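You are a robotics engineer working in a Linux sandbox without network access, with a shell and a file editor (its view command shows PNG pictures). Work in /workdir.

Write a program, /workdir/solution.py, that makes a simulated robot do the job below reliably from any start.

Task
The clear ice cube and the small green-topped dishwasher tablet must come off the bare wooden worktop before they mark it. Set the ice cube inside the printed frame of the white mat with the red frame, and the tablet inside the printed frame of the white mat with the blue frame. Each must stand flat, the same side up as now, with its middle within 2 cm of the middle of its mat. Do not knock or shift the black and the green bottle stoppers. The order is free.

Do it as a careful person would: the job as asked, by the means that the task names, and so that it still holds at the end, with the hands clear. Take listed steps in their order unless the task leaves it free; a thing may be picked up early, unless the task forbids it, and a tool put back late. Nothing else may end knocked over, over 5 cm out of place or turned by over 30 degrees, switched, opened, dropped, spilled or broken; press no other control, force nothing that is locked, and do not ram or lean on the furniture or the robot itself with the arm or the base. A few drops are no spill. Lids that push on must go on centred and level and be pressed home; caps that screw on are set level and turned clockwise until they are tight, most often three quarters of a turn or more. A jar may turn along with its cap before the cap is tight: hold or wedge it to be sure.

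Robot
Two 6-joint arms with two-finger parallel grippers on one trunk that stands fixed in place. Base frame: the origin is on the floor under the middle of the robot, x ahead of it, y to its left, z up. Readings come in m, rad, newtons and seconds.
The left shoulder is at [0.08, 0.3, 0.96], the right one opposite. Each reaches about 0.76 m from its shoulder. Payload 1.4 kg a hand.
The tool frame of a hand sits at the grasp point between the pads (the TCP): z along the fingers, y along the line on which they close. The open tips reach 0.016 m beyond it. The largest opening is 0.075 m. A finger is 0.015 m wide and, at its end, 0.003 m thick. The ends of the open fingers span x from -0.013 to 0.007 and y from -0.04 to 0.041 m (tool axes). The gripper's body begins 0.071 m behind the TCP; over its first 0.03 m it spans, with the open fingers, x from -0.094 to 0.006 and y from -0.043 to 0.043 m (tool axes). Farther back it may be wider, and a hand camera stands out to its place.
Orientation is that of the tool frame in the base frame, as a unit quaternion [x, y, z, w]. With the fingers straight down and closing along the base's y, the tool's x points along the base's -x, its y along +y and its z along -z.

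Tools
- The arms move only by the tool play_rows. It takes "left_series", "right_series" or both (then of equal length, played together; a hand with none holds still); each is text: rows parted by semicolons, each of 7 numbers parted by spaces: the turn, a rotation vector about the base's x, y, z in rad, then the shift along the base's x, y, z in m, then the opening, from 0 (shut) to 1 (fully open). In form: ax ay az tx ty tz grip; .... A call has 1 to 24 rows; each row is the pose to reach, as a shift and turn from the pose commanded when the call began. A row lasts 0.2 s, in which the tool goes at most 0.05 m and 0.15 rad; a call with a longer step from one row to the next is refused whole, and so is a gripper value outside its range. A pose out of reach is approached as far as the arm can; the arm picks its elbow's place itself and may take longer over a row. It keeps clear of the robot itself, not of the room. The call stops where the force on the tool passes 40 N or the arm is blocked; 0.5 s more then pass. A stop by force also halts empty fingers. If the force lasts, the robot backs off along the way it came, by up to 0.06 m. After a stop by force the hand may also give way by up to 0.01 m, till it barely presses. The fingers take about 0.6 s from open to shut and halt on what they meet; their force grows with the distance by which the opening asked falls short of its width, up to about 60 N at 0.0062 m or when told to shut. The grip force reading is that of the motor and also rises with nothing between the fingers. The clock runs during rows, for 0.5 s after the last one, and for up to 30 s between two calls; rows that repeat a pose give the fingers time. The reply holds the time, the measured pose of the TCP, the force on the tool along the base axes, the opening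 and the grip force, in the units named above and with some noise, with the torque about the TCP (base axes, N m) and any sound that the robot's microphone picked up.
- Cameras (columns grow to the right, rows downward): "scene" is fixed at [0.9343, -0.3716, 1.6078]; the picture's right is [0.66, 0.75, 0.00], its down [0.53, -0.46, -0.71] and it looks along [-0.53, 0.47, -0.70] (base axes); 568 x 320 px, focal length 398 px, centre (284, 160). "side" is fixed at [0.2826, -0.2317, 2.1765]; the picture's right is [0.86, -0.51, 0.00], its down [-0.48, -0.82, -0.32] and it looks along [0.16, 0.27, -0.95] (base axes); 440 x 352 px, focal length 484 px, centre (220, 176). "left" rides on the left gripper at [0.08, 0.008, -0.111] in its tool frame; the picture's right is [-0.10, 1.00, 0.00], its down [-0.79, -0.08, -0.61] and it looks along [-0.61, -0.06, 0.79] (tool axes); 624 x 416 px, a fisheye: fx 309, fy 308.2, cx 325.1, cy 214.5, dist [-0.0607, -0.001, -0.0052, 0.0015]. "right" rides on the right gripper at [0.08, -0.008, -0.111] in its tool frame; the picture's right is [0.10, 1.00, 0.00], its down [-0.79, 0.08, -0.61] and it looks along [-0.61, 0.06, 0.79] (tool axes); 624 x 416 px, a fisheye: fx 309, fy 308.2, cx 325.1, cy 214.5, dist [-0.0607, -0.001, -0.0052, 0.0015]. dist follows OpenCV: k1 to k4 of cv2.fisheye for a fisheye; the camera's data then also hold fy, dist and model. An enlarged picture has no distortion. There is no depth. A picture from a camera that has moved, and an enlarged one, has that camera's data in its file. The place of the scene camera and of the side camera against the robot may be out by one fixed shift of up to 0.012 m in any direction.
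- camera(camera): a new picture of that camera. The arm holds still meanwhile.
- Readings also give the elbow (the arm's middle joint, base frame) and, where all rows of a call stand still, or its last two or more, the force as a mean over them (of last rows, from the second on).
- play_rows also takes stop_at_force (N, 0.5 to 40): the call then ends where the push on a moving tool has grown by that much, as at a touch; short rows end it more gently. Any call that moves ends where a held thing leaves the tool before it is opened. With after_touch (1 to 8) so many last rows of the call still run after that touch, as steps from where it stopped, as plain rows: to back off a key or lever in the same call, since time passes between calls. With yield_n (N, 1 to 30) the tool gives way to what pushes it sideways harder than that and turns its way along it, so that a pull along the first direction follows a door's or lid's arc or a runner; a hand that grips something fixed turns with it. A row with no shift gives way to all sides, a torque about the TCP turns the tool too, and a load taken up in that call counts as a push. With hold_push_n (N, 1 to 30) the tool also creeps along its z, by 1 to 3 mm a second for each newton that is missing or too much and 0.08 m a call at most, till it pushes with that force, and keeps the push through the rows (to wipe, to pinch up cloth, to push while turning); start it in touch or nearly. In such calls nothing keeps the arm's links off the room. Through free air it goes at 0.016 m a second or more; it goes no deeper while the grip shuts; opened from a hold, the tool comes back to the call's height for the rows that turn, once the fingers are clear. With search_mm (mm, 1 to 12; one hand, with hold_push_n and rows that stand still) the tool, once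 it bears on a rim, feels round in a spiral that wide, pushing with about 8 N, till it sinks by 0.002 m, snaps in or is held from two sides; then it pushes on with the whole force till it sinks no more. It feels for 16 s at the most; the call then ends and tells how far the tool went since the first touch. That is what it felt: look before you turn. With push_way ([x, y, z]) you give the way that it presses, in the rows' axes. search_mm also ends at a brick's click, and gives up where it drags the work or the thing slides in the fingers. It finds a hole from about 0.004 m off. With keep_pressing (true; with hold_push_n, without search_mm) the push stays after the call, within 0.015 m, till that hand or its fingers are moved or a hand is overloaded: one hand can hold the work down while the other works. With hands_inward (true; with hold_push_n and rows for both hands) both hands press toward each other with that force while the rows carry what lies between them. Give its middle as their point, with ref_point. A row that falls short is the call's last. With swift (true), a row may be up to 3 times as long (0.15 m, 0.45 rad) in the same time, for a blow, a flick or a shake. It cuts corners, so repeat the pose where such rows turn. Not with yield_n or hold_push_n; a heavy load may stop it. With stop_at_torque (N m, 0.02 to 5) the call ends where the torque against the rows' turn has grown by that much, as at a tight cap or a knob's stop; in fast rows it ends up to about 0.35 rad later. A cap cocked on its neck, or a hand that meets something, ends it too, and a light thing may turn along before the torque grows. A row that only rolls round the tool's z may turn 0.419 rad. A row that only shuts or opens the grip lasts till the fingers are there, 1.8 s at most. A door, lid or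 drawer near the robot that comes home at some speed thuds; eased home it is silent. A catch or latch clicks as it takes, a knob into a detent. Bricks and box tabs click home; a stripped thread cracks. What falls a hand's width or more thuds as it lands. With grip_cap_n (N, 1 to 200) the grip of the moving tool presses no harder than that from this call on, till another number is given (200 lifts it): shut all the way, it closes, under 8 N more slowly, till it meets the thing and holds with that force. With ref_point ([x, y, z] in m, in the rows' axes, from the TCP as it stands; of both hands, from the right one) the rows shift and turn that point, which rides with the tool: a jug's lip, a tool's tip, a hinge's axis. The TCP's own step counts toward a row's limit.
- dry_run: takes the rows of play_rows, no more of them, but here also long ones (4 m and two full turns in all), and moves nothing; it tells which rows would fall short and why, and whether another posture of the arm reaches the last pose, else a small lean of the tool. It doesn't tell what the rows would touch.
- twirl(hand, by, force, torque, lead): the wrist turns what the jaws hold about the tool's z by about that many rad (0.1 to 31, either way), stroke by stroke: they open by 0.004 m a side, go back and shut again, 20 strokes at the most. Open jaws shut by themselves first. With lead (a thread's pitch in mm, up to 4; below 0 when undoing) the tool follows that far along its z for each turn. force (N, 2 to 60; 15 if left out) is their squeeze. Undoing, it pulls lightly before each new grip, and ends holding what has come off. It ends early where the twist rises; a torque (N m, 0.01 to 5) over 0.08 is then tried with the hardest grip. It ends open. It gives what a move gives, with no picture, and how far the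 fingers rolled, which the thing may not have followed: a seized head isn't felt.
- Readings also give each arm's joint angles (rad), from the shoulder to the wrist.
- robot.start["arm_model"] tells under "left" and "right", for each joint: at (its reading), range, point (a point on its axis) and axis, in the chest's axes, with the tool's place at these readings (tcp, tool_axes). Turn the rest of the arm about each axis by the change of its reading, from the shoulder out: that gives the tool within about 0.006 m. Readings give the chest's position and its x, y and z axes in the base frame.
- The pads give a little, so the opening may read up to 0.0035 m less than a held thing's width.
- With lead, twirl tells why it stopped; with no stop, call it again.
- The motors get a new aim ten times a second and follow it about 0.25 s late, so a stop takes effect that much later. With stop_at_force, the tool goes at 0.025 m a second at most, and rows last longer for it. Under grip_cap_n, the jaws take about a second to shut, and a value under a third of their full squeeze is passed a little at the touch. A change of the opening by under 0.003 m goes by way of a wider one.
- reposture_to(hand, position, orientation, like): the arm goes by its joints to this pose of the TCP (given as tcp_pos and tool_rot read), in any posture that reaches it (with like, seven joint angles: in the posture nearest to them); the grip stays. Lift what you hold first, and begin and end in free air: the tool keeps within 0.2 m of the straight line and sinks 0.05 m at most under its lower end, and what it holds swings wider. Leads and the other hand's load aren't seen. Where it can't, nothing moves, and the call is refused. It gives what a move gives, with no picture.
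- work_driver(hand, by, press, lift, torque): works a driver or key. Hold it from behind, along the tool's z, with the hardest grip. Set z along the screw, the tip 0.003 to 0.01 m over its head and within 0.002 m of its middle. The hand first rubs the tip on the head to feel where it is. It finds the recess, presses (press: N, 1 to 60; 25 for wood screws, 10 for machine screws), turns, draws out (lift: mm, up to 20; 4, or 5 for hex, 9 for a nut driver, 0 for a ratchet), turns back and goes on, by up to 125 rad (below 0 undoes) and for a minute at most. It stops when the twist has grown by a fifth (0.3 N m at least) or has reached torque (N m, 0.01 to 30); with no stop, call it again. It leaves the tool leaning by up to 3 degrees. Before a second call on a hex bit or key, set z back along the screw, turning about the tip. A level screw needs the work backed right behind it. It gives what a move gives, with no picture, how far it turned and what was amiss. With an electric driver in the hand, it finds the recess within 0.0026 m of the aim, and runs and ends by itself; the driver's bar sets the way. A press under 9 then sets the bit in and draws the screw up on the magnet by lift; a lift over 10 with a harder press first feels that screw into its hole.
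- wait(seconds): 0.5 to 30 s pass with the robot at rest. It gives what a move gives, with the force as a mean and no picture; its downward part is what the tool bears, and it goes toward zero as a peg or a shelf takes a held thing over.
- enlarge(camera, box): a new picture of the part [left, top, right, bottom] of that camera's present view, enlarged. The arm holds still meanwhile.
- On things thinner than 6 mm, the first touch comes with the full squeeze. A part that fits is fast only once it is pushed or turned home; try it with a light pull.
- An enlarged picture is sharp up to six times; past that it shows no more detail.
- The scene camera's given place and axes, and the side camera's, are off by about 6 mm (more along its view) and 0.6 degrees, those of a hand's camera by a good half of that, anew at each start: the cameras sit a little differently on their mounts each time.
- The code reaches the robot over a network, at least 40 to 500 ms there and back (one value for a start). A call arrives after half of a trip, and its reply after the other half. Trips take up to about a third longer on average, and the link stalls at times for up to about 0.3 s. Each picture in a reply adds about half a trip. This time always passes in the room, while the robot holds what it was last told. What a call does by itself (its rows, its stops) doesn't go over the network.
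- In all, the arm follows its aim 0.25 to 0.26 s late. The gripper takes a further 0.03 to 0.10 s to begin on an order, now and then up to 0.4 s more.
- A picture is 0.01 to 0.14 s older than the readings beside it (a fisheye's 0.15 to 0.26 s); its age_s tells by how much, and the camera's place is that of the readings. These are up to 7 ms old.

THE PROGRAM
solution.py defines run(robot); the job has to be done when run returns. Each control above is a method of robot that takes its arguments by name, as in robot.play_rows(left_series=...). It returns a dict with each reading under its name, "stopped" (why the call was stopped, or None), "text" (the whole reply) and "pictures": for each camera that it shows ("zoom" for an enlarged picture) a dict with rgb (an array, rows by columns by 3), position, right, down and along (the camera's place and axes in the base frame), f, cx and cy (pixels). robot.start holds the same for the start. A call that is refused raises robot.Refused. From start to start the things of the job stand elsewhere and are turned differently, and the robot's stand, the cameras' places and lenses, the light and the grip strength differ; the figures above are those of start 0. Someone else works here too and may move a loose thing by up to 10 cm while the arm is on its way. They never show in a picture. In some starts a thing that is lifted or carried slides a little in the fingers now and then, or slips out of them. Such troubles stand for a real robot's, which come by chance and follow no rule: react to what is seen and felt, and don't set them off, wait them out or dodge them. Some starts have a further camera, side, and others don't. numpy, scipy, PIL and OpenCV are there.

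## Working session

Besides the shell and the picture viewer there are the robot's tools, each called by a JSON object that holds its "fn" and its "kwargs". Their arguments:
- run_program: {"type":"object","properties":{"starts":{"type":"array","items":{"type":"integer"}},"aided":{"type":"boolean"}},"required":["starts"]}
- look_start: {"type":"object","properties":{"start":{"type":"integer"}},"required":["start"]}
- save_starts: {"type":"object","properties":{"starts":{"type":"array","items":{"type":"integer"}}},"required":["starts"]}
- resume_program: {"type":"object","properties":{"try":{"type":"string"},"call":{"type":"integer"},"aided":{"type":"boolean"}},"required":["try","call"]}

Start 0 reads:
time: 0.0
left_tcp_pos: [0.3977, 0.2977, 0.8853]
left_tool_rot: [0.004, 1.0, -0.003, 0.002]
left_ft_force: [-0.5, 0.1, 0.0]
left_moment: [0.02, -0.02, -0.01]
left_gripper_width: 0.0751
left_gripper_force: 0.0
left_joint angles: [0.005, 0.466, 0.0, 1.627, 1.045, 1.566, -0.005]
left_elbow: [0.1983, 0.3001, 1.1934]
right_tcp_pos: [0.3968, -0.3008, 0.8845]
right_tool_rot: [-0.001, 1.0, -0.001, 0.0]
right_ft_force: [0.0, 0.8, 0.3]
right_moment: [0.0, 0.02, -0.01]
right_gripper_width: 0.0751
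right_gripper_force: 0.1
right_joint angles: [-0.002, 0.466, 0.0, 1.63, 1.044, 1.573, -0.003]
right_elbow: [0.1991, -0.2978, 1.1953]
chest position: [0.0002, 0.0002, 0.9599]
chest axes: [[1.0, 0.0, 0.0], [0.0, 1.0, 0.0], [0.0, 0.0, 1.0]]
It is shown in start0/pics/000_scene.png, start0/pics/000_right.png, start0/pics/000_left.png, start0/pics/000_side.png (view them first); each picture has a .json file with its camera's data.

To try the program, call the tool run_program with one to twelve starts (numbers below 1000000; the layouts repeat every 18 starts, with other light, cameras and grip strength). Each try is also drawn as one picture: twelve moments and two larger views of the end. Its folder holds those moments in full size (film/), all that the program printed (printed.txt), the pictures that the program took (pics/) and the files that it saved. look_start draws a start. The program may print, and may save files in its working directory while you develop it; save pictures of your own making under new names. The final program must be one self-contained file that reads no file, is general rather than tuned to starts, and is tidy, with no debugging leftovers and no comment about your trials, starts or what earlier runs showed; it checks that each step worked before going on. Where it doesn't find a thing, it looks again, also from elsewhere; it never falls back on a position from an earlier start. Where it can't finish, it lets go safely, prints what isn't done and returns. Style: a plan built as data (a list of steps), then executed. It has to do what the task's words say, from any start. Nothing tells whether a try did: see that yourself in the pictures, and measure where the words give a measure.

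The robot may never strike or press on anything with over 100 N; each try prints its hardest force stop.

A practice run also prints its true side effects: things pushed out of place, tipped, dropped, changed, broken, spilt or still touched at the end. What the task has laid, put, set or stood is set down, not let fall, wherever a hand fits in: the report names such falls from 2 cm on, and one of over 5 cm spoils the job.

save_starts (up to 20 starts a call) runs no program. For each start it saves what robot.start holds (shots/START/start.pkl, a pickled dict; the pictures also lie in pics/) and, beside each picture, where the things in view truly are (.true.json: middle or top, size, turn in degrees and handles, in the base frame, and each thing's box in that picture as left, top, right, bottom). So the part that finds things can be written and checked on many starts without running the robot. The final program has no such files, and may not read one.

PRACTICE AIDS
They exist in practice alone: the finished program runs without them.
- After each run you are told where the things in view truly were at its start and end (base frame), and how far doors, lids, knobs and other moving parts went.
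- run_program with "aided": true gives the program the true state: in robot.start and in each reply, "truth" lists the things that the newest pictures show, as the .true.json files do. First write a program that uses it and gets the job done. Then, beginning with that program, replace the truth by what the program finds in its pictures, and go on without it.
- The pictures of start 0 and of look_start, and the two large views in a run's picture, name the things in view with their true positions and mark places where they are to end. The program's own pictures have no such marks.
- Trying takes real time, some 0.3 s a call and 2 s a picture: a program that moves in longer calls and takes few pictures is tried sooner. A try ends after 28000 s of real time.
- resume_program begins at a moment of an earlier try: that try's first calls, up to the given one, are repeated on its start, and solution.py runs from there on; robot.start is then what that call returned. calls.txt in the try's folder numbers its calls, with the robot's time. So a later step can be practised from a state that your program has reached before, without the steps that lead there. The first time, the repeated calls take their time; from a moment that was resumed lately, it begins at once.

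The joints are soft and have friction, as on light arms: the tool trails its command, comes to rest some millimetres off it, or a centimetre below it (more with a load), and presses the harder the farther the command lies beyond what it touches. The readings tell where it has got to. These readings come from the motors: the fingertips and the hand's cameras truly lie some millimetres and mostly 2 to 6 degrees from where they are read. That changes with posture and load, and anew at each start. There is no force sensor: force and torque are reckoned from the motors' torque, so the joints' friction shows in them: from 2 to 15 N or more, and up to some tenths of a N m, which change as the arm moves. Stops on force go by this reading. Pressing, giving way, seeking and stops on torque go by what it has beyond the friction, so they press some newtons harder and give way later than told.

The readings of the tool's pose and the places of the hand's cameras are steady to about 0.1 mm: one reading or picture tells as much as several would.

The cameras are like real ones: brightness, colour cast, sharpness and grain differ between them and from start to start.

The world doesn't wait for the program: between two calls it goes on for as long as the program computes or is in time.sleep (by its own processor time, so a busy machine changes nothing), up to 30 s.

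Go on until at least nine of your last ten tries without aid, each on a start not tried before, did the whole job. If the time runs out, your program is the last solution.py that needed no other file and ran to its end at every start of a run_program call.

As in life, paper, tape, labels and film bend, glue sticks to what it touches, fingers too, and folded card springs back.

```bash
cd /workdir; ls -laR . | head -50; cat start0/pics/*.json; nproc; python3 -V; pip list 2>/dev/null
```

```text
.:
total 16
drwxr-xr-x  4 agent agent 4096 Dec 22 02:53 .
drwxr-xr-x 22 root  root  4096 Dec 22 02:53 ..
drwxr-xr-x  2 agent agent 4096 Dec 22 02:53 pics
drwxr-xr-x  3 agent agent 4096 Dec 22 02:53 start0

./pics:
total 8
drwxr-xr-x 2 agent agent 4096 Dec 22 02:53 .
drwxr-xr-x 4 agent agent 4096 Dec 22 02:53 ..

./start0:
total 12
drwxr-xr-x 3 agent agent 4096 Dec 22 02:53 .
drwxr-xr-x 4 agent agent 4096 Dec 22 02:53 ..
drwxr-xr-x 2 agent agent 4096 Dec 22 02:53 pics

./start0/pics:
total 1204
drwxr-xr-x 2 agent agent   4096 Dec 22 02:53 .
drwxr-xr-x 3 agent agent   4096 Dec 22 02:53 ..
-rw-r--r-- 1 agent agent    275 Jan  1  1970 000_left.json
-rw-r--r-- 1 agent agent 343148 Jan  1  1970 000_left.png
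-rw-r--r-- 1 agent agent    276 Jan  1  1970 000_right.json
-rw-r--r-- 1 agent agent 320502 Jan  1  1970 000_right.png
-rw-r--r-- 1 agent agent    195 Jan  1  1970 000_scene.json
-rw-r--r-- 1 agent agent 286250 Jan  1  1970 000_scene.png
-rw-r--r-- 1 agent agent    199 Jan  1  1970 000_side.json
-rw-r--r-- 1 agent agent 252137 Jan  1  1970 000_side.png
{"position": [0.3162, 0.3058, 0.9956], "right": [0.1077, 0.9942, -0.0061], "down": [0.7829, -0.081, 0.6169], "along": [0.6128, -0.0713, -0.787], "f": 309.0, "cx": 325.1, "cy": 214.5, "fy": 308.2, "dist": [-0.0607, -0.001, -0.0052, 0.0015], "model": "fisheye", "age_s": 0.223}{"position": [0.3158, -0.3093, 0.9958], "right": [-0.0986, 0.9951, -0.0022], "down": [0.7853, 0.0792, 0.614], "along": [0.6112, 0.0588, -0.7893], "f": 309.0, "cx": 325.1, "cy": 214.5, "fy": 308.2, "dist": [-0.0607, -0.001, -0.0052, 0.0015], "model": "fisheye", "age_s": 0.198}{"position": [0.9343, -0.3716, 1.6078], "right": [0.6598, 0.7515, 0.0], "down": [0.5285, -0.464, -0.711], "along": [-0.5343, 0.4691, -0.7032], "f": 398.1, "cx": 284.0, "cy": 160.0, "age_s": 0.02}{"position": [0.2826, -0.2317, 2.1765], "right": [0.8615, -0.5077, 0.0], "down": [-0.4816, -0.8172, -0.3166], "along": [0.1607, 0.2727, -0.9486], "f": 483.6, "cx": 220.0, "cy": 176.0, "age_s": 0.042}2
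Python 3.13.15
```

View /workdir/start0/pics/000_scene.png

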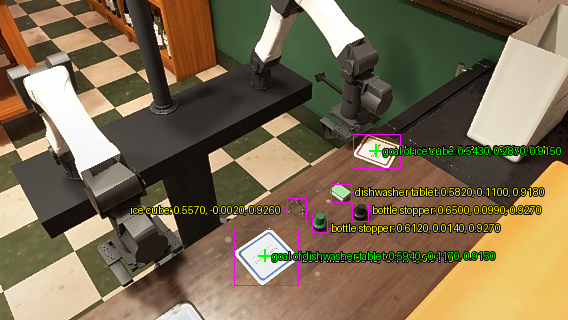

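View /workdir/start0/pics/000_right.png

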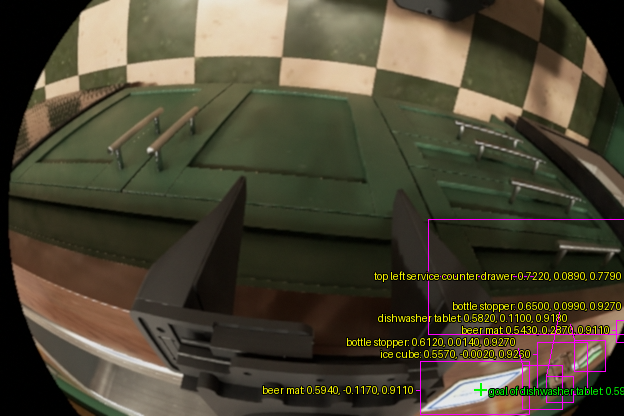

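View /workdir/start0/pics/000_left.png

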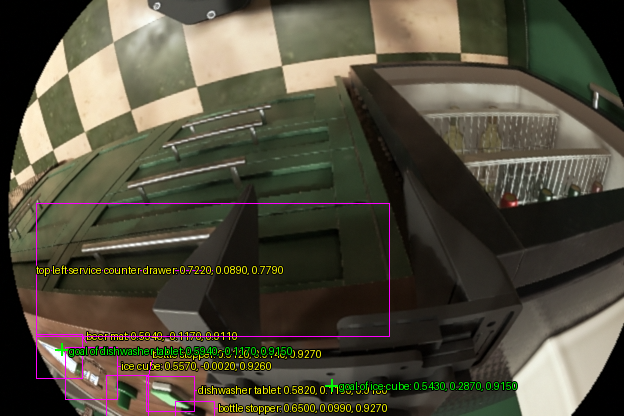

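View /workdir/start0/pics/000_side.png

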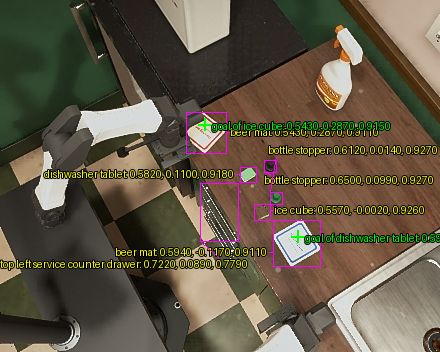

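{"fn": "save_starts", "kwargs": {"starts": [0,1,2,3,4,5,6,7,8,9,10,11,12,13,14,15,16,17]}}

```text
shots/0: start.pkl, pics/000_scene.true.json, pics/000_right.true.json, pics/000_left.true.json, pics/000_side.true.json
shots/1: start.pkl, pics/000_scene.true.json, pics/000_right.true.json, pics/000_left.true.json, pics/000_side.true.json
shots/2: start.pkl, pics/000_scene.true.json, pics/000_right.true.json, pics/000_left.true.json, pics/000_side.true.json
shots/3: start.pkl, pics/000_scene.true.json, pics/000_right.true.json, pics/000_left.true.json, pics/000_side.true.json
shots/4: start.pkl, pics/000_scene.true.json, pics/000_right.true.json, pics/000_left.true.json, pics/000_side.true.json
shots/5: start.pkl, pics/000_scene.true.json, pics/000_right.true.json, pics/000_left.true.json, pics/000_side.true.json
shots/6: start.pkl, pics/000_scene.true.json, pics/000_right.true.json, pics/000_left.true.json, pics/000_side.true.json
shots/7: start.pkl, pics/000_scene.true.json, pics/000_right.true.json, pics/000_left.true.json, pics/000_side.true.json
shots/8: start.pkl, pics/000_scene.true.json, pics/000_right.true.json, pics/000_left.true.json, pics/000_side.true.json
shots/9: start.pkl, pics/000_scene.true.json, pics/000_right.true.json, pics/000_left.true.json, pics/000_side.true.json
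shots/10: start.pkl, pics/000_scene.true.json, pics/000_right.true.json, pics/000_left.true.json, pics/000_side.true.json
shots/11: start.pkl, pics/000_scene.true.json, pics/000_right.true.json, pics/000_left.true.json, pics/000_side.true.json
shots/12: start.pkl, pics/000_scene.true.json, pics/000_right.true.json, pics/000_left.true.json, pics/000_side.true.json
shots/13: start.pkl, pics/000_scene.true.json, pics/000_right.true.json, pics/000_left.true.json, pics/000_side.true.json
shots/14: start.pkl, pics/000_scene.true.json, pics/000_right.true.json, pics/000_left.true.json, pics/000_side.true.json
shots/15: start.pkl, pics/000_scene.true.json, pics/000_right.true.json, pics/000_left.true.json, pics/000_side.true.json
shots/16: start.pkl, pics/000_scene.true.json, pics/000_right.true.json, pics/000_left.true.json, pics/000_side.true.json
shots/17: start.pkl, pics/000_scene.true.json, pics/000_right.true.json, pics/000_left.true.json, pics/000_side.true.json
```

```bash
cd /workdir; ls shots/0 shots/0/pics; cat shots/0/pics/000_scene.true.json; echo; cat shots/0/pics/000_side.true.json; python3 -c "
import pickle
s=pickle.load(open('shots/0/start.pkl','rb'))
for k,v in s.items():
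    if k=='pictures':
        for c,p in v.items(): print(c,{a:(b if a!='rgb' else b.shape) for a,b in p.items()})
    else: print(k,v)
"; python3 -c "import cv2,scipy,numpy;print(cv2.__version__,scipy.__version__,numpy.__version__)"; free -g; python3 -c "import torch" ; python3 -c "import sklearn"; which gcc g++
```

```text
shots/0:
pics
start.pkl

shots/0/pics:
000_left.json
000_left.png
000_left.true.json
000_right.json
000_right.png
000_right.true.json
000_scene.json
000_scene.png
000_scene.true.json
000_side.json
000_side.png
000_side.true.json
{"time_s": 0.0, "things": [{"name": "ice cube", "centre": [0.557, -0.002, 0.926], "size": [0.032, 0.032, 0.032], "yaw": -4.0, "tilt": 0, "foot_top_z": [0.91, 0.942], "box": [287, 198, 306, 221]}, {"name": "beer mat", "centre": [0.543, 0.287, 0.911], "size": [0.094, 0.094, 0.002], "yaw": 108.0, "tilt": 0, "foot_top_z": [0.91, 0.912], "box": [353, 134, 400, 168]}, {"name": "dishwasher tablet", "centre": [0.582, 0.11, 0.918], "size": [0.038, 0.027, 0.016], "yaw": -177.0, "tilt": 0, "foot_top_z": [0.91, 0.926], "box": [331, 184, 351, 202]}, {"name": "beer mat", "centre": [0.594, -0.117, 0.911], "size": [0.094, 0.094, 0.002], "yaw": -91.0, "tilt": 0, "foot_top_z": [0.91, 0.912], "box": [234, 229, 298, 285]}, {"name": "bottle stopper", "centre": [0.65, 0.099, 0.927], "size": [0.032, 0.032, 0.035], "yaw": -69.0, "tilt": 0, "foot_top_z": [0.91, 0.945], "box": [352, 203, 368, 221]}, {"name": "bottle stopper", "centre": [0.612, 0.014, 0.927], "size": [0.032, 0.032, 0.035], "yaw": 109.0, "tilt": 0, "foot_top_z": [0.91, 0.945], "box": [312, 213, 327, 232]}, {"name": "top left service counter drawer", "centre": [0.722, 0.089, 0.779], "handles": [[0.476, 0.089, 0.796]], "moves": "slides", "axis": [-1.0, 0.0, 0.0], "now": -0.0, "shut_open":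 [0.0, 0.475]}]}
{"time_s": 0.0, "things": [{"name": "ice cube", "centre": [0.557, -0.002, 0.926], "size": [0.032, 0.032, 0.032], "yaw": -4.0, "tilt": 0, "foot_top_z": [0.91, 0.942], "box": [254, 204, 270, 220]}, {"name": "beer mat", "centre": [0.543, 0.287, 0.911], "size": [0.094, 0.094, 0.002], "yaw": 108.0, "tilt": 0, "foot_top_z": [0.91, 0.912], "box": [186, 112, 226, 153]}, {"name": "dishwasher tablet", "centre": [0.582, 0.11, 0.918], "size": [0.038, 0.027, 0.016], "yaw": -177.0, "tilt": 0, "foot_top_z": [0.91, 0.926], "box": [240, 167, 256, 182]}, {"name": "beer mat", "centre": [0.594, -0.117, 0.911], "size": [0.094, 0.094, 0.002], "yaw": -91.0, "tilt": 0, "foot_top_z": [0.91, 0.912], "box": [273, 220, 320, 266]}, {"name": "bottle stopper", "centre": [0.65, 0.099, 0.927], "size": [0.032, 0.032, 0.035], "yaw": -69.0, "tilt": 0, "foot_top_z": [0.91, 0.945], "box": [264, 160, 276, 172]}, {"name": "bottle stopper", "centre": [0.612, 0.014, 0.927], "size": [0.032, 0.032, 0.035], "yaw": 109.0, "tilt": 0, "foot_top_z": [0.91, 0.945], "box": [270, 192, 282, 204]}, {"name": "top left service counter drawer", "centre": [0.722, 0.089, 0.779], "handles": [[0.476, 0.089, 0.796]], "moves": "slides", "axis": [-1.0, 0.0, 0.0], "now": -0.0, "shut_open": [0.0, 0.475], "box": [200, 183, 238, 241]}]}stopped None
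text time: 0.0
left_tcp_pos: [0.3977, 0.2977, 0.8853]
left_tool_rot: [0.004, 1.0, -0.003, 0.002]
left_ft_force: [-0.5, 0.1, 0.0]
left_moment: [0.02, -0.02, -0.01]
left_gripper_width: 0.0751
left_gripper_force: 0.0
left_joint angles: [0.005, 0.466, 0.0, 1.627, 1.045, 1.566, -0.005]
left_elbow: [0.1983, 0.3001, 1.1934]
right_tcp_pos: [0.3968, -0.3008, 0.8845]
right_tool_rot: [-0.001, 1.0, -0.001, 0.0]
right_ft_force: [0.0, 0.8, 0.3]
right_moment: [0.0, 0.02, -0.01]
right_gripper_width: 0.0751
right_gripper_force: 0.1
right_joint angles: [-0.002, 0.466, 0.0, 1.63, 1.044, 1.573, -0.003]
right_elbow: [0.1991, -0.2978, 1.1953]
chest position: [0.0002, 0.0002, 0.9599]
chest axes: [[1.0, 0.0, 0.0], [0.0, 1.0, 0.0], [0.0, 0.0, 1.0]]
time 0.0
left_tcp_pos [0.3977, 0.2977, 0.8853]
left_tool_rot [0.004, 1.0, -0.003, 0.002]
left_ft_force [-0.5, 0.1, 0.0]
left_moment [0.02, -0.02, -0.01]
left_gripper_width 0.0751
left_gripper_force 0.0
left_joint angles [0.005, 0.466, 0.0, 1.627, 1.045, 1.566, -0.005]
left_elbow [0.1983, 0.3001, 1.1934]
right_tcp_pos [0.3968, -0.3008, 0.8845]
right_tool_rot [-0.001, 1.0, -0.001, 0.0]
right_ft_force [0.0, 0.8, 0.3]
right_moment [0.0, 0.02, -0.01]
right_gripper_width 0.0751
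right_gripper_force 0.1
right_joint angles [-0.002, 0.466, 0.0, 1.63, 1.044, 1.573, -0.003]
right_elbow [0.1991, -0.2978, 1.1953]
chest position [0.0002, 0.0002, 0.9599]
chest axes [[1.0, 0.0, 0.0], [0.0, 1.0, 0.0], [0.0, 0.0, 1.0]]
scene {'position': array([ 0.9343, -0.3716,  1.6078]), 'right': array([0.6598, 0.7515, 0.    ]), 'down': array([ 0.5285, -0.464 , -0.711 ]), 'along': array([-0.5343,  0.4691, -0.7032]), 'f': 398.1, 'cx': 284.0, 'cy': 160.0, 'age_s': 0.02, 'rgb': (320, 568, 3)}
right {'position': array([ 0.3158, -0.3093,  0.9958]), 'right': array([-0.0986,  0.9951, -0.0022]), 'down': array([0.7853, 0.0792, 0.614 ]), 'along': array([ 0.6112,  0.0588, -0.7893]), 'f': 309.0, 'cx': 325.1, 'cy': 214.5, 'fy': 308.2, 'dist': array([-0.0607, -0.001 , -0.0052,  0.0015]), 'model': 'fisheye', 'age_s': 0.198, 'rgb': (416, 624, 3)}
left {'position': array([0.3162, 0.3058, 0.9956]), 'right': array([ 0.1077,  0.9942, -0.0061]), 'down': array([ 0.7829, -0.081 ,  0.6169]), 'along': array([ 0.6128, -0.0713, -0.787 ]), 'f': 309.0, 'cx': 325.1, 'cy': 214.5, 'fy': 308.2, 'dist': array([-0.0607, -0.001 , -0.0052,  0.0015]), 'model': 'fisheye', 'age_s': 0.223, 'rgb': (416, 624, 3)}
side {'position': array([ 0.2826, -0.2317,  2.1765]), 'right': array([ 0.8615, -0.5077,  0.    ]), 'down': array([-0.4816, -0.8172, -0.3166]), 'along': array([ 0.1607,  0.2727, -0.9486]), 'f': 483.6, 'cx': 220.0, 'cy': 176.0, 'age_s': 0.042, 'rgb': (352, 440, 3)}
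arm_model {'left': {'at': [0.00454, 0.46548, 0.0, 1.62665, 1.04615, 1.56486, -0.00454], 'range': [[-2.58309, 3.01942], [-1.53589, 2.05949], [0.0, 0.0], [0.03491, 3.05433], [-1.53589, 1.53589], [0.03491, 3.10669], [-2.05949, 2.05949]], 'point': [[0.06, 0.3, -0.0409], [0.08, 0.2999, 0.0], [0.08, 0.2999, 0.0], [0.1985, 0.2994, 0.2359], [0.4408, 0.2983, 0.166], [0.4806, 0.2981, 0.0921], [0.4412, 0.2981, 0.0567]], 'axis': [[0.0, 0.0, -1.0], [0.0045, 1.0, 0.0], [0.0, 0.0, 0.0], [0.0045, 1.0, 0.0], [0.0045, 1.0, 0.0], [1.0, -0.0045, 0.0035], [-0.0034, 0.006, 1.0]], 'slides': [False, False, False, False, False, False, False], 'tcp': [0.3977, 0.2977, -0.0745], 'tool_axes': [[-1.0, 0.0089, -0.0035], [0.009, 0.9999, -0.006], [0.0034, -0.006, -1.0]]}, 'right': {'at': [-0.00157, 0.46635, 0.0, 1.63014, 1.04423, 1.57254, -0.00384], 'range': [[-2.58309, 3.01942], [-1.53589, 2.05949], [0.0, 0.0], [0.03491, 3.05433], [-1.53589, 1.53589], [0.03491, 3.10669], [-2.05949, 2.05949]], 'point': [[0.06, -0.3, -0.0409], [0.08, -0.3, 0.0], [0.08, -0.3, 0.0], [0.1987, -0.3002, 0.2358], [0.4407, -0.3006, 0.1648], [0.4803, -0.3007, 0.0908], [0.4408, -0.3007, 0.0555]], 'axis': [[0.0, 0.0, 1.0], [0.0016, 1.0, 0.0], [0.0, 0.0, 0.0], [0.0016, 1.0, 0.0], [0.0016, 1.0, 0.0], [-1.0, 0.0016, -0.0008], [0.0008, -0.0017, -1.0]], 'slides': [False, False, False, False, False, False, False], 'tcp': [0.3969, -0.301, -0.0756], 'tool_axes': [[-1.0, -0.0023, -0.0008], [-0.0023, 1.0, -0.0017], [0.0008, -0.0017, -1.0]]}}
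4.12.0 1.16.1 2.3.5
               total        used        free      shared  buff/cache   available
Mem:               3           0           3           0           0           3
Swap:              0           0           0Traceback (most recent call last):
  File "<string>", line 1, in <module>
    import torch
ModuleNotFoundError: No module named 'torch'
Traceback (most recent call last):
  File "<string>", line 1, in <module>
    import sklearn
ModuleNotFoundError: No module named 'sklearn'
which: no gcc in (/usr/local/sbin:/usr/local/bin:/usr/sbin:/usr/bin:/sbin:/bin)
which: no g++ in (/usr/local/sbin:/usr/local/bin:/usr/sbin:/usr/bin:/sbin:/bin)
```

```bash
cd /workdir; cat > summ.py <<'E'
import pickle,json,sys,glob,numpy as np,cv2
ids=[int(a) for a in sys.argv[1:]] or range(18)
for i in ids:
    s=pickle.load(open(f'shots/{i}/start.pkl','rb'))
    print('==',i,s['left_tcp_pos'],s['right_tcp_pos'],s['chest position'],s['left_tool_rot'],{c:(p['rgb'].shape[:2],round(p['f'])) for c,p in s['pictures'].items()}, s['pictures']['scene']['position'])
    seen=set()
    for f in sorted(glob.glob(f'shots/{i}/pics/*.true.json')):
        for t in json.load(open(f))['things']:
            k=(t['name'],tuple(t.get('centre',t.get('top',[]))))
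            if k in seen: continue
            seen.add(k)
    sc=json.load(open(f'shots/{i}/pics/000_scene.true.json'))['things']
    for t in sorted(sc,key=lambda t:t['name']):
        print('   ',t['name'],t.get('centre'),t.get('size'),t.get('yaw'),t.get('foot_top_z'),t.get('box'))
E
python3 summ.py
```

```text
== 0 [0.3977, 0.2977, 0.8853] [0.3968, -0.3008, 0.8845] [0.0002, 0.0002, 0.9599] [0.004, 1.0, -0.003, 0.002] {'scene': ((320, 568), 398), 'right': ((416, 624), 309), 'left': ((416, 624), 309), 'side': ((352, 440), 484)} [ 0.9343 -0.3716  1.6078]
    beer mat [0.543, 0.287, 0.911] [0.094, 0.094, 0.002] 108.0 [0.91, 0.912] [353, 134, 400, 168]
    beer mat [0.594, -0.117, 0.911] [0.094, 0.094, 0.002] -91.0 [0.91, 0.912] [234, 229, 298, 285]
    bottle stopper [0.65, 0.099, 0.927] [0.032, 0.032, 0.035] -69.0 [0.91, 0.945] [352, 203, 368, 221]
    bottle stopper [0.612, 0.014, 0.927] [0.032, 0.032, 0.035] 109.0 [0.91, 0.945] [312, 213, 327, 232]
    dishwasher tablet [0.582, 0.11, 0.918] [0.038, 0.027, 0.016] -177.0 [0.91, 0.926] [331, 184, 351, 202]
    ice cube [0.557, -0.002, 0.926] [0.032, 0.032, 0.032] -4.0 [0.91, 0.942] [287, 198, 306, 221]
    top left service counter drawer [0.722, 0.089, 0.779] None None None None
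== 1 [0.3103, 0.3029, 1.033] [0.237, -0.4637, 1.0348] [0.0001, -0.0, 0.9602] [0.0, 1.0, 0.003, 0.011] {'scene': ((320, 568), 327), 'right': ((416, 624), 309), 'left': ((416, 624), 309), 'side': ((352, 440), 353)} [ 0.0801 -0.6108  1.6525]
    beer mat [0.398, 0.175, 0.911] [0.094, 0.094, 0.002] 97.0 [0.91, 0.912] [242, 99, 279, 124]
    beer mat [0.587, -0.098, 0.911] [0.094, 0.094, 0.002] -51.0 [0.91, 0.912] [335, 130, 371, 159]
    bottle stopper [0.617, -0.014, 0.927] [0.032, 0.032, 0.035] -96.0 [0.91, 0.945] [341, 115, 351, 128]
    bottle stopper [0.691, -0.162, 0.927] [0.032, 0.032, 0.035] 37.0 [0.91, 0.945] [388, 137, 399, 150]
    dishwasher tablet [0.369, -0.123, 0.918] [0.038, 0.027, 0.016] -117.0 [0.91, 0.926] [290, 168, 300, 180]
    ice cube [0.455, -0.011, 0.926] [0.032, 0.032, 0.032] -143.0 [0.91, 0.942] [296, 130, 309, 145]
    paper bag [0.57, 0.58, 1.025] None None None [235, 0, 286, 69]
== 2 [0.3978, 0.3004, 0.8909] [0.3967, -0.2972, 0.8841] [0.0, 0.0, 0.9601] [0.002, 1.0, -0.003, 0.001] {'scene': ((320, 568), 304), 'right': ((416, 624), 309), 'left': ((416, 624), 309), 'side': ((352, 440), 373)} [ 0.3005 -0.5319  1.6255]
    beer mat [0.562, 0.34, 0.911] [0.094, 0.094, 0.002] -1.0 [0.91, 0.912] [251, 101, 282, 121]
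    beer mat [0.658, -0.166, 0.911] [0.094, 0.094, 0.002] -41.0 [0.91, 0.912] [339, 194, 379, 230]
    bottle stopper [0.725, 0.308, 0.927] [0.032, 0.032, 0.035] 42.0 [0.91, 0.945] [306, 97, 315, 108]
    bottle stopper [0.636, 0.088, 0.927] [0.032, 0.032, 0.035] 107.0 [0.91, 0.945] [308, 142, 318, 155]
    dishwasher tablet [0.603, 0.029, 0.918] [0.038, 0.027, 0.016] -83.0 [0.91, 0.926] [305, 158, 319, 172]
    ice cube [0.524, 0.23, 0.926] [0.032, 0.032, 0.032] -179.0 [0.91, 0.942] [260, 122, 272, 136]
    second left service counter drawer [0.722, 0.139, 0.635] None None None [255, 149, 288, 222]
    top left service counter drawer [0.722, 0.139, 0.779] None None None [253, 156, 275, 199]
== 3 [0.3973, 0.2999, 0.8865] [0.3979, -0.3005, 0.8854] [-0.0002, -0.0001, 0.9601] [0.004, 1.0, 0.004, 0.001] {'scene': ((320, 568), 440), 'right': ((416, 624), 309), 'left': ((416, 624), 309), 'side': ((352, 440), 363)} [ 0.4703 -0.6325  1.6319]
    beer mat [0.836, 0.244, 0.911] [0.094, 0.094, 0.002] 73.0 [0.91, 0.912] [309, 140, 345, 161]
    beer mat [0.647, -0.082, 0.911] [0.094, 0.094, 0.002] -94.0 [0.91, 0.912] [268, 236, 321, 278]
    bottle stopper [0.802, 0.027, 0.927] [0.032, 0.032, 0.035] 28.0 [0.91, 0.945] [337, 194, 352, 211]
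    bottle stopper [0.955, -0.073, 0.927] [0.032, 0.032, 0.035] -96.0 [0.91, 0.945] [418, 211, 433, 230]
    dishwasher tablet [0.621, 0.127, 0.918] [0.038, 0.027, 0.016] 14.0 [0.91, 0.926] [249, 183, 268, 198]
    ice cube [0.619, 0.181, 0.926] [0.032, 0.032, 0.032] 76.0 [0.91, 0.942] [246, 165, 260, 182]
== 4 [0.3972, 0.3008, 0.8854] [0.3977, -0.2985, 0.8846] [-0.0, -0.0, 0.96] [0.0, 1.0, -0.004, 0.001] {'scene': ((320, 568), 424), 'right': ((416, 624), 309), 'left': ((416, 624), 309), 'side': ((352, 440), 432)} [0.9033 0.6014 1.5617]
    beer mat [0.534, 0.31, 0.911] [0.094, 0.094, 0.002] 79.0 [0.91, 0.912] [322, 227, 390, 282]
    beer mat [0.653, -0.085, 0.911] [0.094, 0.094, 0.002] 74.0 [0.91, 0.912] [176, 144, 224, 178]
    bottle stopper [0.789, 0.22, 0.927] [0.032, 0.032, 0.035] 88.0 [0.91, 0.945] [199, 273, 219, 297]
    bottle stopper [0.68, 0.07, 0.927] [0.032, 0.032, 0.035] 152.0 [0.91, 0.945] [214, 193, 230, 213]
    dishwasher tablet [0.535, 0.034, 0.918] [0.038, 0.027, 0.016] 121.0 [0.91, 0.926] [261, 159, 281, 175]
    ice cube [0.605, 0.153, 0.926] [0.032, 0.032, 0.032] 45.0 [0.91, 0.942] [266, 200, 285, 223]
    second left service counter drawer [0.722, 0.139, 0.635] None None None None
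    top left service counter drawer [0.722, 0.139, 0.779] None None None None
== 5 [0.3055, 0.3004, 0.885] [0.3062, -0.3013, 0.8845] [0.0, 0.0001, 0.96] [0.004, 1.0, 0.004, 0.001] {'scene': ((320, 568), 440), 'right': ((416, 624), 309), 'left': ((416, 624), 309), 'side': ((352, 440), 378)} [ 0.3768 -0.6826  2.0098]
    beer mat [0.542, 0.26, 0.911] [0.094, 0.094, 0.002] 100.0 [0.91, 0.912] [278, 119, 313, 145]
    beer mat [0.681, -0.156, 0.911] [0.094, 0.094, 0.002] -28.0 [0.91, 0.912] [348, 221, 389, 259]
    bottle stopper [0.728, 0.235, 0.927] [0.032, 0.032, 0.035] 103.0 [0.91, 0.945] [347, 123, 357, 135]
    bottle stopper [0.625, 0.072, 0.927] [0.032, 0.032, 0.035] 78.0 [0.91, 0.945] [327, 166, 337, 179]
    dishwasher tablet [0.568, -0.054, 0.918] [0.038, 0.027, 0.016] -157.0 [0.91, 0.926] [314, 204, 329, 219]
    ice cube [0.46, 0.039, 0.926] [0.032, 0.032, 0.032] 96.0 [0.91, 0.942] [273, 180, 286, 195]
    second left service counter drawer [0.622, 0.139, 0.635] None None None None
    top left service counter drawer [0.622, 0.139, 0.779] None None None [246, 163, 253, 214]
== 6 [0.398, 0.2997, 0.8846] [0.3966, -0.3009, 0.8847] [0.0, -0.0001, 0.9599] [0.005, 1.0, 0.004, 0.002] {'scene': ((320, 568), 432), 'right': ((416, 624), 309), 'left': ((416, 624), 309), 'side': ((352, 440), 462)} [0.6972 0.7088 1.4784]
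    beer mat [0.636, 0.191, 0.911] [0.094, 0.094, 0.002] -89.0 [0.91, 0.912] [233, 248, 296, 298]
    beer mat [0.693, -0.254, 0.911] [0.094, 0.094, 0.002] -100.0 [0.91, 0.912] [191, 134, 231, 155]
    bottle stopper [0.787, 0.127, 0.927] [0.032, 0.032, 0.035] -94.0 [0.91, 0.945] [163, 241, 182, 265]
    bottle stopper [0.81, -0.272, 0.927] [0.032, 0.032, 0.035] 38.0 [0.91, 0.945] [157, 133, 171, 149]
    dishwasher tablet [0.6, -0.049, 0.918] [0.038, 0.027, 0.016] 121.0 [0.91, 0.926] [251, 176, 271, 193]
    ice cube [0.667, 0.059, 0.926] [0.032, 0.032, 0.032] 126.0 [0.91, 0.942] [224, 205, 247, 231]
== 7 [0.3988, 0.3008, 0.8859] [0.3968, -0.2979, 0.8842] [-0.0, -0.0, 0.96] [0.0, 1.0, -0.004, 0.005] {'scene': ((320, 568), 349), 'right': ((416, 624), 309), 'left': ((416, 624), 309), 'side': ((352, 440), 484)} [ 0.8385 -0.3134  1.7091]
    beer mat [0.575, 0.26, 0.911] [0.094, 0.094, 0.002] -103.0 [0.91, 0.912] [359, 126, 405, 162]
    beer mat [0.605, -0.204, 0.911] [0.094, 0.094, 0.002] -2.0 [0.91, 0.912] [230, 232, 286, 288]
    bottle stopper [0.677, 0.263, 0.927] [0.032, 0.032, 0.035] -63.0 [0.91, 0.945] [405, 157, 418, 171]
    bottle stopper [0.674, -0.036, 0.927] [0.032, 0.032, 0.035] -77.0 [0.91, 0.945] [324, 226, 338, 241]
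    dishwasher tablet [0.575, -0.051, 0.918] [0.038, 0.027, 0.016] -119.0 [0.91, 0.926] [290, 201, 307, 216]
    ice cube [0.544, 0.144, 0.926] [0.032, 0.032, 0.032] 136.0 [0.91, 0.942] [338, 148, 352, 164]
    top left service counter drawer [0.722, 0.039, 0.779] None None None None
== 8 [0.3985, 0.2993, 0.8848] [0.1571, -0.5345, 0.984] [-0.0002, 0.0001, 0.9599] [0.004, 1.0, 0.003, 0.003] {'scene': ((320, 568), 440), 'right': ((416, 624), 309), 'left': ((416, 624), 309), 'side': ((352, 440), 454)} [ 0.0694 -0.9361  1.6663]
    beer mat [0.57, -0.219, 0.911] [0.094, 0.094, 0.002] 164.0 [0.91, 0.912] [288, 120, 332, 148]
    beer mat [0.47, -0.468, 0.911] [0.094, 0.094, 0.002] -19.0 [0.91, 0.912] [308, 194, 361, 233]
    bottle stopper [0.674, -0.429, 0.927] [0.032, 0.032, 0.035] -179.0 [0.91, 0.945] [388, 155, 402, 172]
    bottle stopper [0.425, -0.606, 0.927] [0.032, 0.032, 0.035] 125.0 [0.91, 0.945] [348, 256, 366, 277]
    dishwasher tablet [0.457, -0.282, 0.918] [0.038, 0.027, 0.016] -98.0 [0.91, 0.926] [277, 153, 293, 170]
    ice cube [0.547, -0.378, 0.926] [0.032, 0.032, 0.032] 79.0 [0.91, 0.942] [330, 160, 348, 180]
== 9 [0.3938, 0.2998, 0.8906] [0.3981, -0.2993, 0.8843] [-0.0, -0.0001, 0.96] [0.005, 1.0, 0.004, -0.006] {'scene': ((320, 568), 323), 'right': ((416, 624), 309), 'left': ((416, 624), 309), 'side': ((352, 440), 451)} [0.209  0.5174 1.5852]
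    beer mat [0.654, 0.163, 0.911] [0.094, 0.094, 0.002] -108.0 [0.91, 0.912] [183, 171, 231, 205]
    beer mat [0.608, -0.235, 0.911] [0.094, 0.094, 0.002] -4.0 [0.91, 0.912] [277, 102, 315, 126]
    bottle stopper [0.668, -0.051, 0.927] [0.032, 0.032, 0.035] 1.0 [0.91, 0.945] [244, 130, 255, 143]
    bottle stopper [0.731, -0.227, 0.927] [0.032, 0.032, 0.035] -118.0 [0.91, 0.945] [259, 94, 268, 106]
    dishwasher tablet [0.575, -0.16, 0.918] [0.038, 0.027, 0.016] -93.0 [0.91, 0.926] [287, 122, 300, 134]
    ice cube [0.614, 0.056, 0.926] [0.032, 0.032, 0.032] 101.0 [0.91, 0.942] [235, 157, 250, 174]
== 10 [0.3931, 0.3017, 0.8887] [0.3029, -0.3024, 0.8843] [-0.0001, 0.0002, 0.9601] [-0.001, 1.0, -0.002, -0.009] {'scene': ((320, 568), 435), 'right': ((416, 624), 309), 'left': ((416, 624), 309), 'side': ((352, 440), 484)} [ 0.4046 -0.5658  1.6504]
    beer mat [0.494, 0.104, 0.911] [0.094, 0.094, 0.002] -46.0 [0.91, 0.912] [269, 126, 325, 168]
    beer mat [0.596, -0.063, 0.911] [0.094, 0.094, 0.002] -36.0 [0.91, 0.912] [326, 179, 385, 229]
    bottle cooler door [0.435, 0.484, 0.498] None None None [232, 23, 285, 271]
    bottle stopper [0.602, 0.104, 0.927] [0.032, 0.032, 0.035] 4.0 [0.91, 0.945] [336, 130, 351, 148]
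    bottle stopper [0.666, -0.265, 0.927] [0.032, 0.032, 0.035] -132.0 [0.91, 0.945] [408, 281, 428, 302]
    dishwasher tablet [0.477, -0.158, 0.918] [0.038, 0.027, 0.016] 74.0 [0.91, 0.926] [296, 236, 312, 258]
    ice cube [0.583, 0.031, 0.926] [0.032, 0.032, 0.032] -57.0 [0.91, 0.942] [331, 152, 352, 175]
    paper bag [0.67, 0.48, 1.025] None None None [311, 0, 392, 85]
    top left service counter drawer [0.672, -0.111, 0.779] None None None [269, 217, 277, 270]
== 11 [0.3982, 0.2968, 0.8848] [0.397, -0.3016, 0.8841] [0.0001, -0.0, 0.9601] [0.004, 1.0, -0.004, 0.003] {'scene': ((320, 568), 435), 'right': ((416, 624), 309), 'left': ((416, 624), 309), 'side': ((352, 440), 484)} [0.5157 0.5353 1.7163]
    beer mat [0.584, 0.281, 0.911] [0.094, 0.094, 0.002] -14.0 [0.91, 0.912] [228, 231, 283, 290]
    beer mat [0.594, -0.01, 0.911] [0.094, 0.094, 0.002] 65.0 [0.91, 0.912] [240, 113, 294, 158]
    bottle stopper [0.812, 0.271, 0.927] [0.032, 0.032, 0.035] -136.0 [0.91, 0.945] [133, 236, 151, 254]
    bottle stopper [0.701, 0.092, 0.927] [0.032, 0.032, 0.035] -69.0 [0.91, 0.945] [205, 160, 221, 177]
    dishwasher tablet [0.547, 0.188, 0.918] [0.038, 0.027, 0.016] 23.0 [0.91, 0.926] [271, 206, 292, 225]
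    ice cube [0.729, 0.171, 0.926] [0.032, 0.032, 0.032] -15.0 [0.91, 0.942] [182, 189, 204, 211]
    top left service counter drawer [0.772, 0.089, 0.779] None None None [268, 162, 298, 309]
== 12 [0.397, 0.3031, 0.8854] [0.3975, -0.3023, 0.8842] [-0.0001, 0.0001, 0.9603] [0.001, 1.0, 0.003, 0.001] {'scene': ((320, 568), 440), 'right': ((416, 624), 309), 'left': ((416, 624), 309), 'side': ((352, 440), 419)} [ 0.2511 -0.8822  1.7815]
    beer mat [0.667, 0.242, 0.911] [0.094, 0.094, 0.002] 156.0 [0.91, 0.912] [242, 112, 270, 129]
    beer mat [0.656, -0.233, 0.913] [0.094, 0.094, 0.002] 84.0 [0.91, 0.915] [298, 201, 344, 235]
    bottle stopper [0.869, 0.051, 0.927] [0.032, 0.032, 0.035] 73.0 [0.91, 0.945] [332, 126, 343, 139]
    bottle stopper [0.882, -0.224, 0.927] [0.032, 0.032, 0.035] -80.0 [0.91, 0.945] [385, 179, 398, 194]
    dishwasher tablet [0.628, -0.137, 0.918] [0.038, 0.027, 0.016] -152.0 [0.91, 0.926] [287, 188, 303, 203]
    ice cube [0.59, -0.063, 0.926] [0.032, 0.032, 0.032] 154.0 [0.91, 0.942] [265, 173, 277, 188]
== 13 [0.3065, 0.3013, 1.0332] [0.2364, -0.4607, 1.0336] [-0.0002, 0.0001, 0.9601] [0.001, 1.0, 0.003, 0.003] {'scene': ((320, 568), 440), 'right': ((416, 624), 309), 'left': ((416, 624), 309), 'side': ((352, 440), 484)} [ 0.0864 -0.4322  1.7962]
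    beer mat [0.463, 0.089, 0.911] [0.094, 0.094, 0.002] 55.0 [0.91, 0.912] [223, 171, 265, 207]
    beer mat [0.722, -0.185, 0.911] [0.094, 0.094, 0.002] 61.0 [0.91, 0.912] [373, 174, 423, 212]
    bottle stopper [0.683, -0.028, 0.927] [0.032, 0.032, 0.035] 5.0 [0.91, 0.945] [332, 155, 345, 171]
    bottle stopper [0.672, -0.314, 0.927] [0.032, 0.032, 0.035] -54.0 [0.91, 0.945] [424, 228, 439, 245]
    dishwasher tablet [0.475, -0.172, 0.918] [0.038, 0.027, 0.016] 59.0 [0.91, 0.926] [318, 242, 335, 262]
    ice cube [0.631, 0.087, 0.926] [0.032, 0.032, 0.032] 39.0 [0.91, 0.942] [285, 140, 299, 157]
    paper bag [0.57, 0.58, 1.025] None None None [97, 0, 209, 116]
== 14 [0.3977, 0.2999, 0.8853] [0.3973, -0.3007, 0.8845] [-0.0002, 0.0001, 0.96] [0.005, 1.0, 0.003, 0.002] {'scene': ((320, 568), 391), 'right': ((416, 624), 309), 'left': ((416, 624), 309), 'side': ((352, 440), 484)} [ 0.7961 -0.6504  1.5071]
    beer mat [0.544, 0.023, 0.911] [0.094, 0.094, 0.002] -42.0 [0.91, 0.912] [288, 143, 338, 175]
    beer mat [0.561, -0.204, 0.911] [0.094, 0.094, 0.002] 104.0 [0.91, 0.912] [246, 205, 302, 249]
    bottle stopper [0.663, -0.002, 0.927] [0.032, 0.032, 0.035] 133.0 [0.91, 0.945] [350, 166, 365, 185]
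    bottle stopper [0.8, -0.248, 0.927] [0.032, 0.032, 0.035] -180.0 [0.91, 0.945] [379, 277, 399, 301]
    dishwasher tablet [0.524, -0.114, 0.918] [0.038, 0.027, 0.016] 169.0 [0.91, 0.926] [268, 180, 289, 198]
    ice cube [0.62, -0.09, 0.926] [0.032, 0.032, 0.032] -32.0 [0.91, 0.942] [315, 182, 335, 205]
    top left service counter drawer [0.722, 0.089, 0.779] None None None None
== 15 [0.3973, 0.303, 0.8848] [0.3978, -0.3031, 0.8841] [-0.0001, -0.0, 0.96] [0.0, 1.0, 0.003, 0.002] {'scene': ((320, 568), 440), 'right': ((416, 624), 309), 'left': ((416, 624), 309), 'side': ((352, 440), 482)} [ 0.3995 -0.5304  1.7097]
    beer mat [0.615, 0.151, 0.911] [0.094, 0.094, 0.002] -141.0 [0.91, 0.912] [246, 128, 297, 163]
    beer mat [0.666, -0.119, 0.911] [0.094, 0.094, 0.002] 64.0 [0.91, 0.912] [313, 210, 359, 252]
    bottle stopper [0.682, -0.024, 0.927] [0.032, 0.032, 0.035] 96.0 [0.91, 0.945] [319, 181, 333, 199]
    bottle stopper [0.766, -0.305, 0.927] [0.032, 0.032, 0.035] -11.0 [0.91, 0.945] [417, 283, 436, 302]
    dishwasher tablet [0.554, -0.096, 0.918] [0.038, 0.027, 0.016] 12.0 [0.91, 0.926] [272, 225, 294, 245]
    ice cube [0.598, 0.064, 0.926] [0.032, 0.032, 0.032] -82.0 [0.91, 0.942] [268, 160, 286, 181]
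== 16 [0.3957, 0.3026, 0.8848] [0.3989, -0.3025, 0.8848] [0.0, 0.0002, 0.96] [0.001, 1.0, 0.004, -0.003] {'scene': ((320, 568), 372), 'right': ((416, 624), 309), 'left': ((416, 624), 309), 'side': ((352, 440), 464)} [ 0.6095 -0.4569  1.7071]
    beer mat [0.558, 0.186, 0.911] [0.094, 0.094, 0.002] 122.0 [0.91, 0.912] [336, 116, 379, 148]
    beer mat [0.531, -0.198, 0.911] [0.094, 0.094, 0.002] -99.0 [0.91, 0.912] [266, 231, 323, 288]
    bottle stopper [0.577, 0.056, 0.927] [0.032, 0.032, 0.035] -155.0 [0.91, 0.945] [343, 162, 357, 178]
    bottle stopper [0.706, -0.138, 0.927] [0.032, 0.032, 0.035] 90.0 [0.91, 0.945] [373, 255, 389, 272]
    dishwasher tablet [0.605, -0.059, 0.918] [0.038, 0.027, 0.016] 43.0 [0.91, 0.926] [337, 206, 357, 223]
    ice cube [0.535, -0.028, 0.926] [0.032, 0.032, 0.032] -127.0 [0.91, 0.942] [314, 181, 332, 202]
    top left service counter drawer [0.722, 0.089, 0.779] None None None None
== 17 [0.3943, 0.3007, 0.8903] [0.3971, -0.3005, 0.8846] [-0.0001, 0.0001, 0.9599] [0.0, 1.0, -0.004, -0.005] {'scene': ((320, 568), 440), 'right': ((416, 624), 309), 'left': ((416, 624), 309), 'side': ((352, 440), 484)} [0.8634 0.5876 1.5029]
    beer mat [0.532, 0.139, 0.911] [0.094, 0.094, 0.002] 159.0 [0.91, 0.912] [278, 230, 339, 275]
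    beer mat [0.556, -0.216, 0.911] [0.094, 0.094, 0.002] -126.0 [0.91, 0.912] [189, 149, 235, 174]
    bottle stopper [0.692, 0.143, 0.927] [0.032, 0.032, 0.035] -14.0 [0.91, 0.945] [219, 274, 239, 300]
    bottle stopper [0.702, -0.269, 0.927] [0.032, 0.032, 0.035] -133.0 [0.91, 0.945] [136, 155, 151, 173]
    dishwasher tablet [0.502, -0.091, 0.918] [0.038, 0.027, 0.016] 142.0 [0.91, 0.926] [249, 172, 268, 185]
    ice cube [0.657, -0.093, 0.926] [0.032, 0.032, 0.032] -74.0 [0.91, 0.942] [181, 188, 203, 211]
    top left service counter drawer [0.722, 0.039, 0.779] None None None None
```

```bash
cd /workdir; mkdir -p v; python3 -c "
import pickle,numpy as np,cv2
for g in range(3):
    ims=[]
    for i in range(g*6,g*6+6):
        s=pickle.load(open(f'shots/{i}/start.pkl','rb'))
        im=s['pictures']['scene']['rgb'][:,:,::-1].copy()
        c=np.zeros((480,720,3),np.uint8); k=min(720/im.shape[1],480/im.shape[0]); im=cv2.resize(im,None,fx=k,fy=k,interpolation=cv2.INTER_CUBIC); c[:im.shape[0],:im.shape[1]]=im[:480,:720]
        cv2.putText(c,str(i),(5,25),0,1,(0,255,255),2); ims.append(c)
    cv2.imwrite(f'v/scene{g}.png',np.vstack([np.hstack(ims[j:j+2]) for j in (0,2,4)]))
"
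```

```text
(no output)
```

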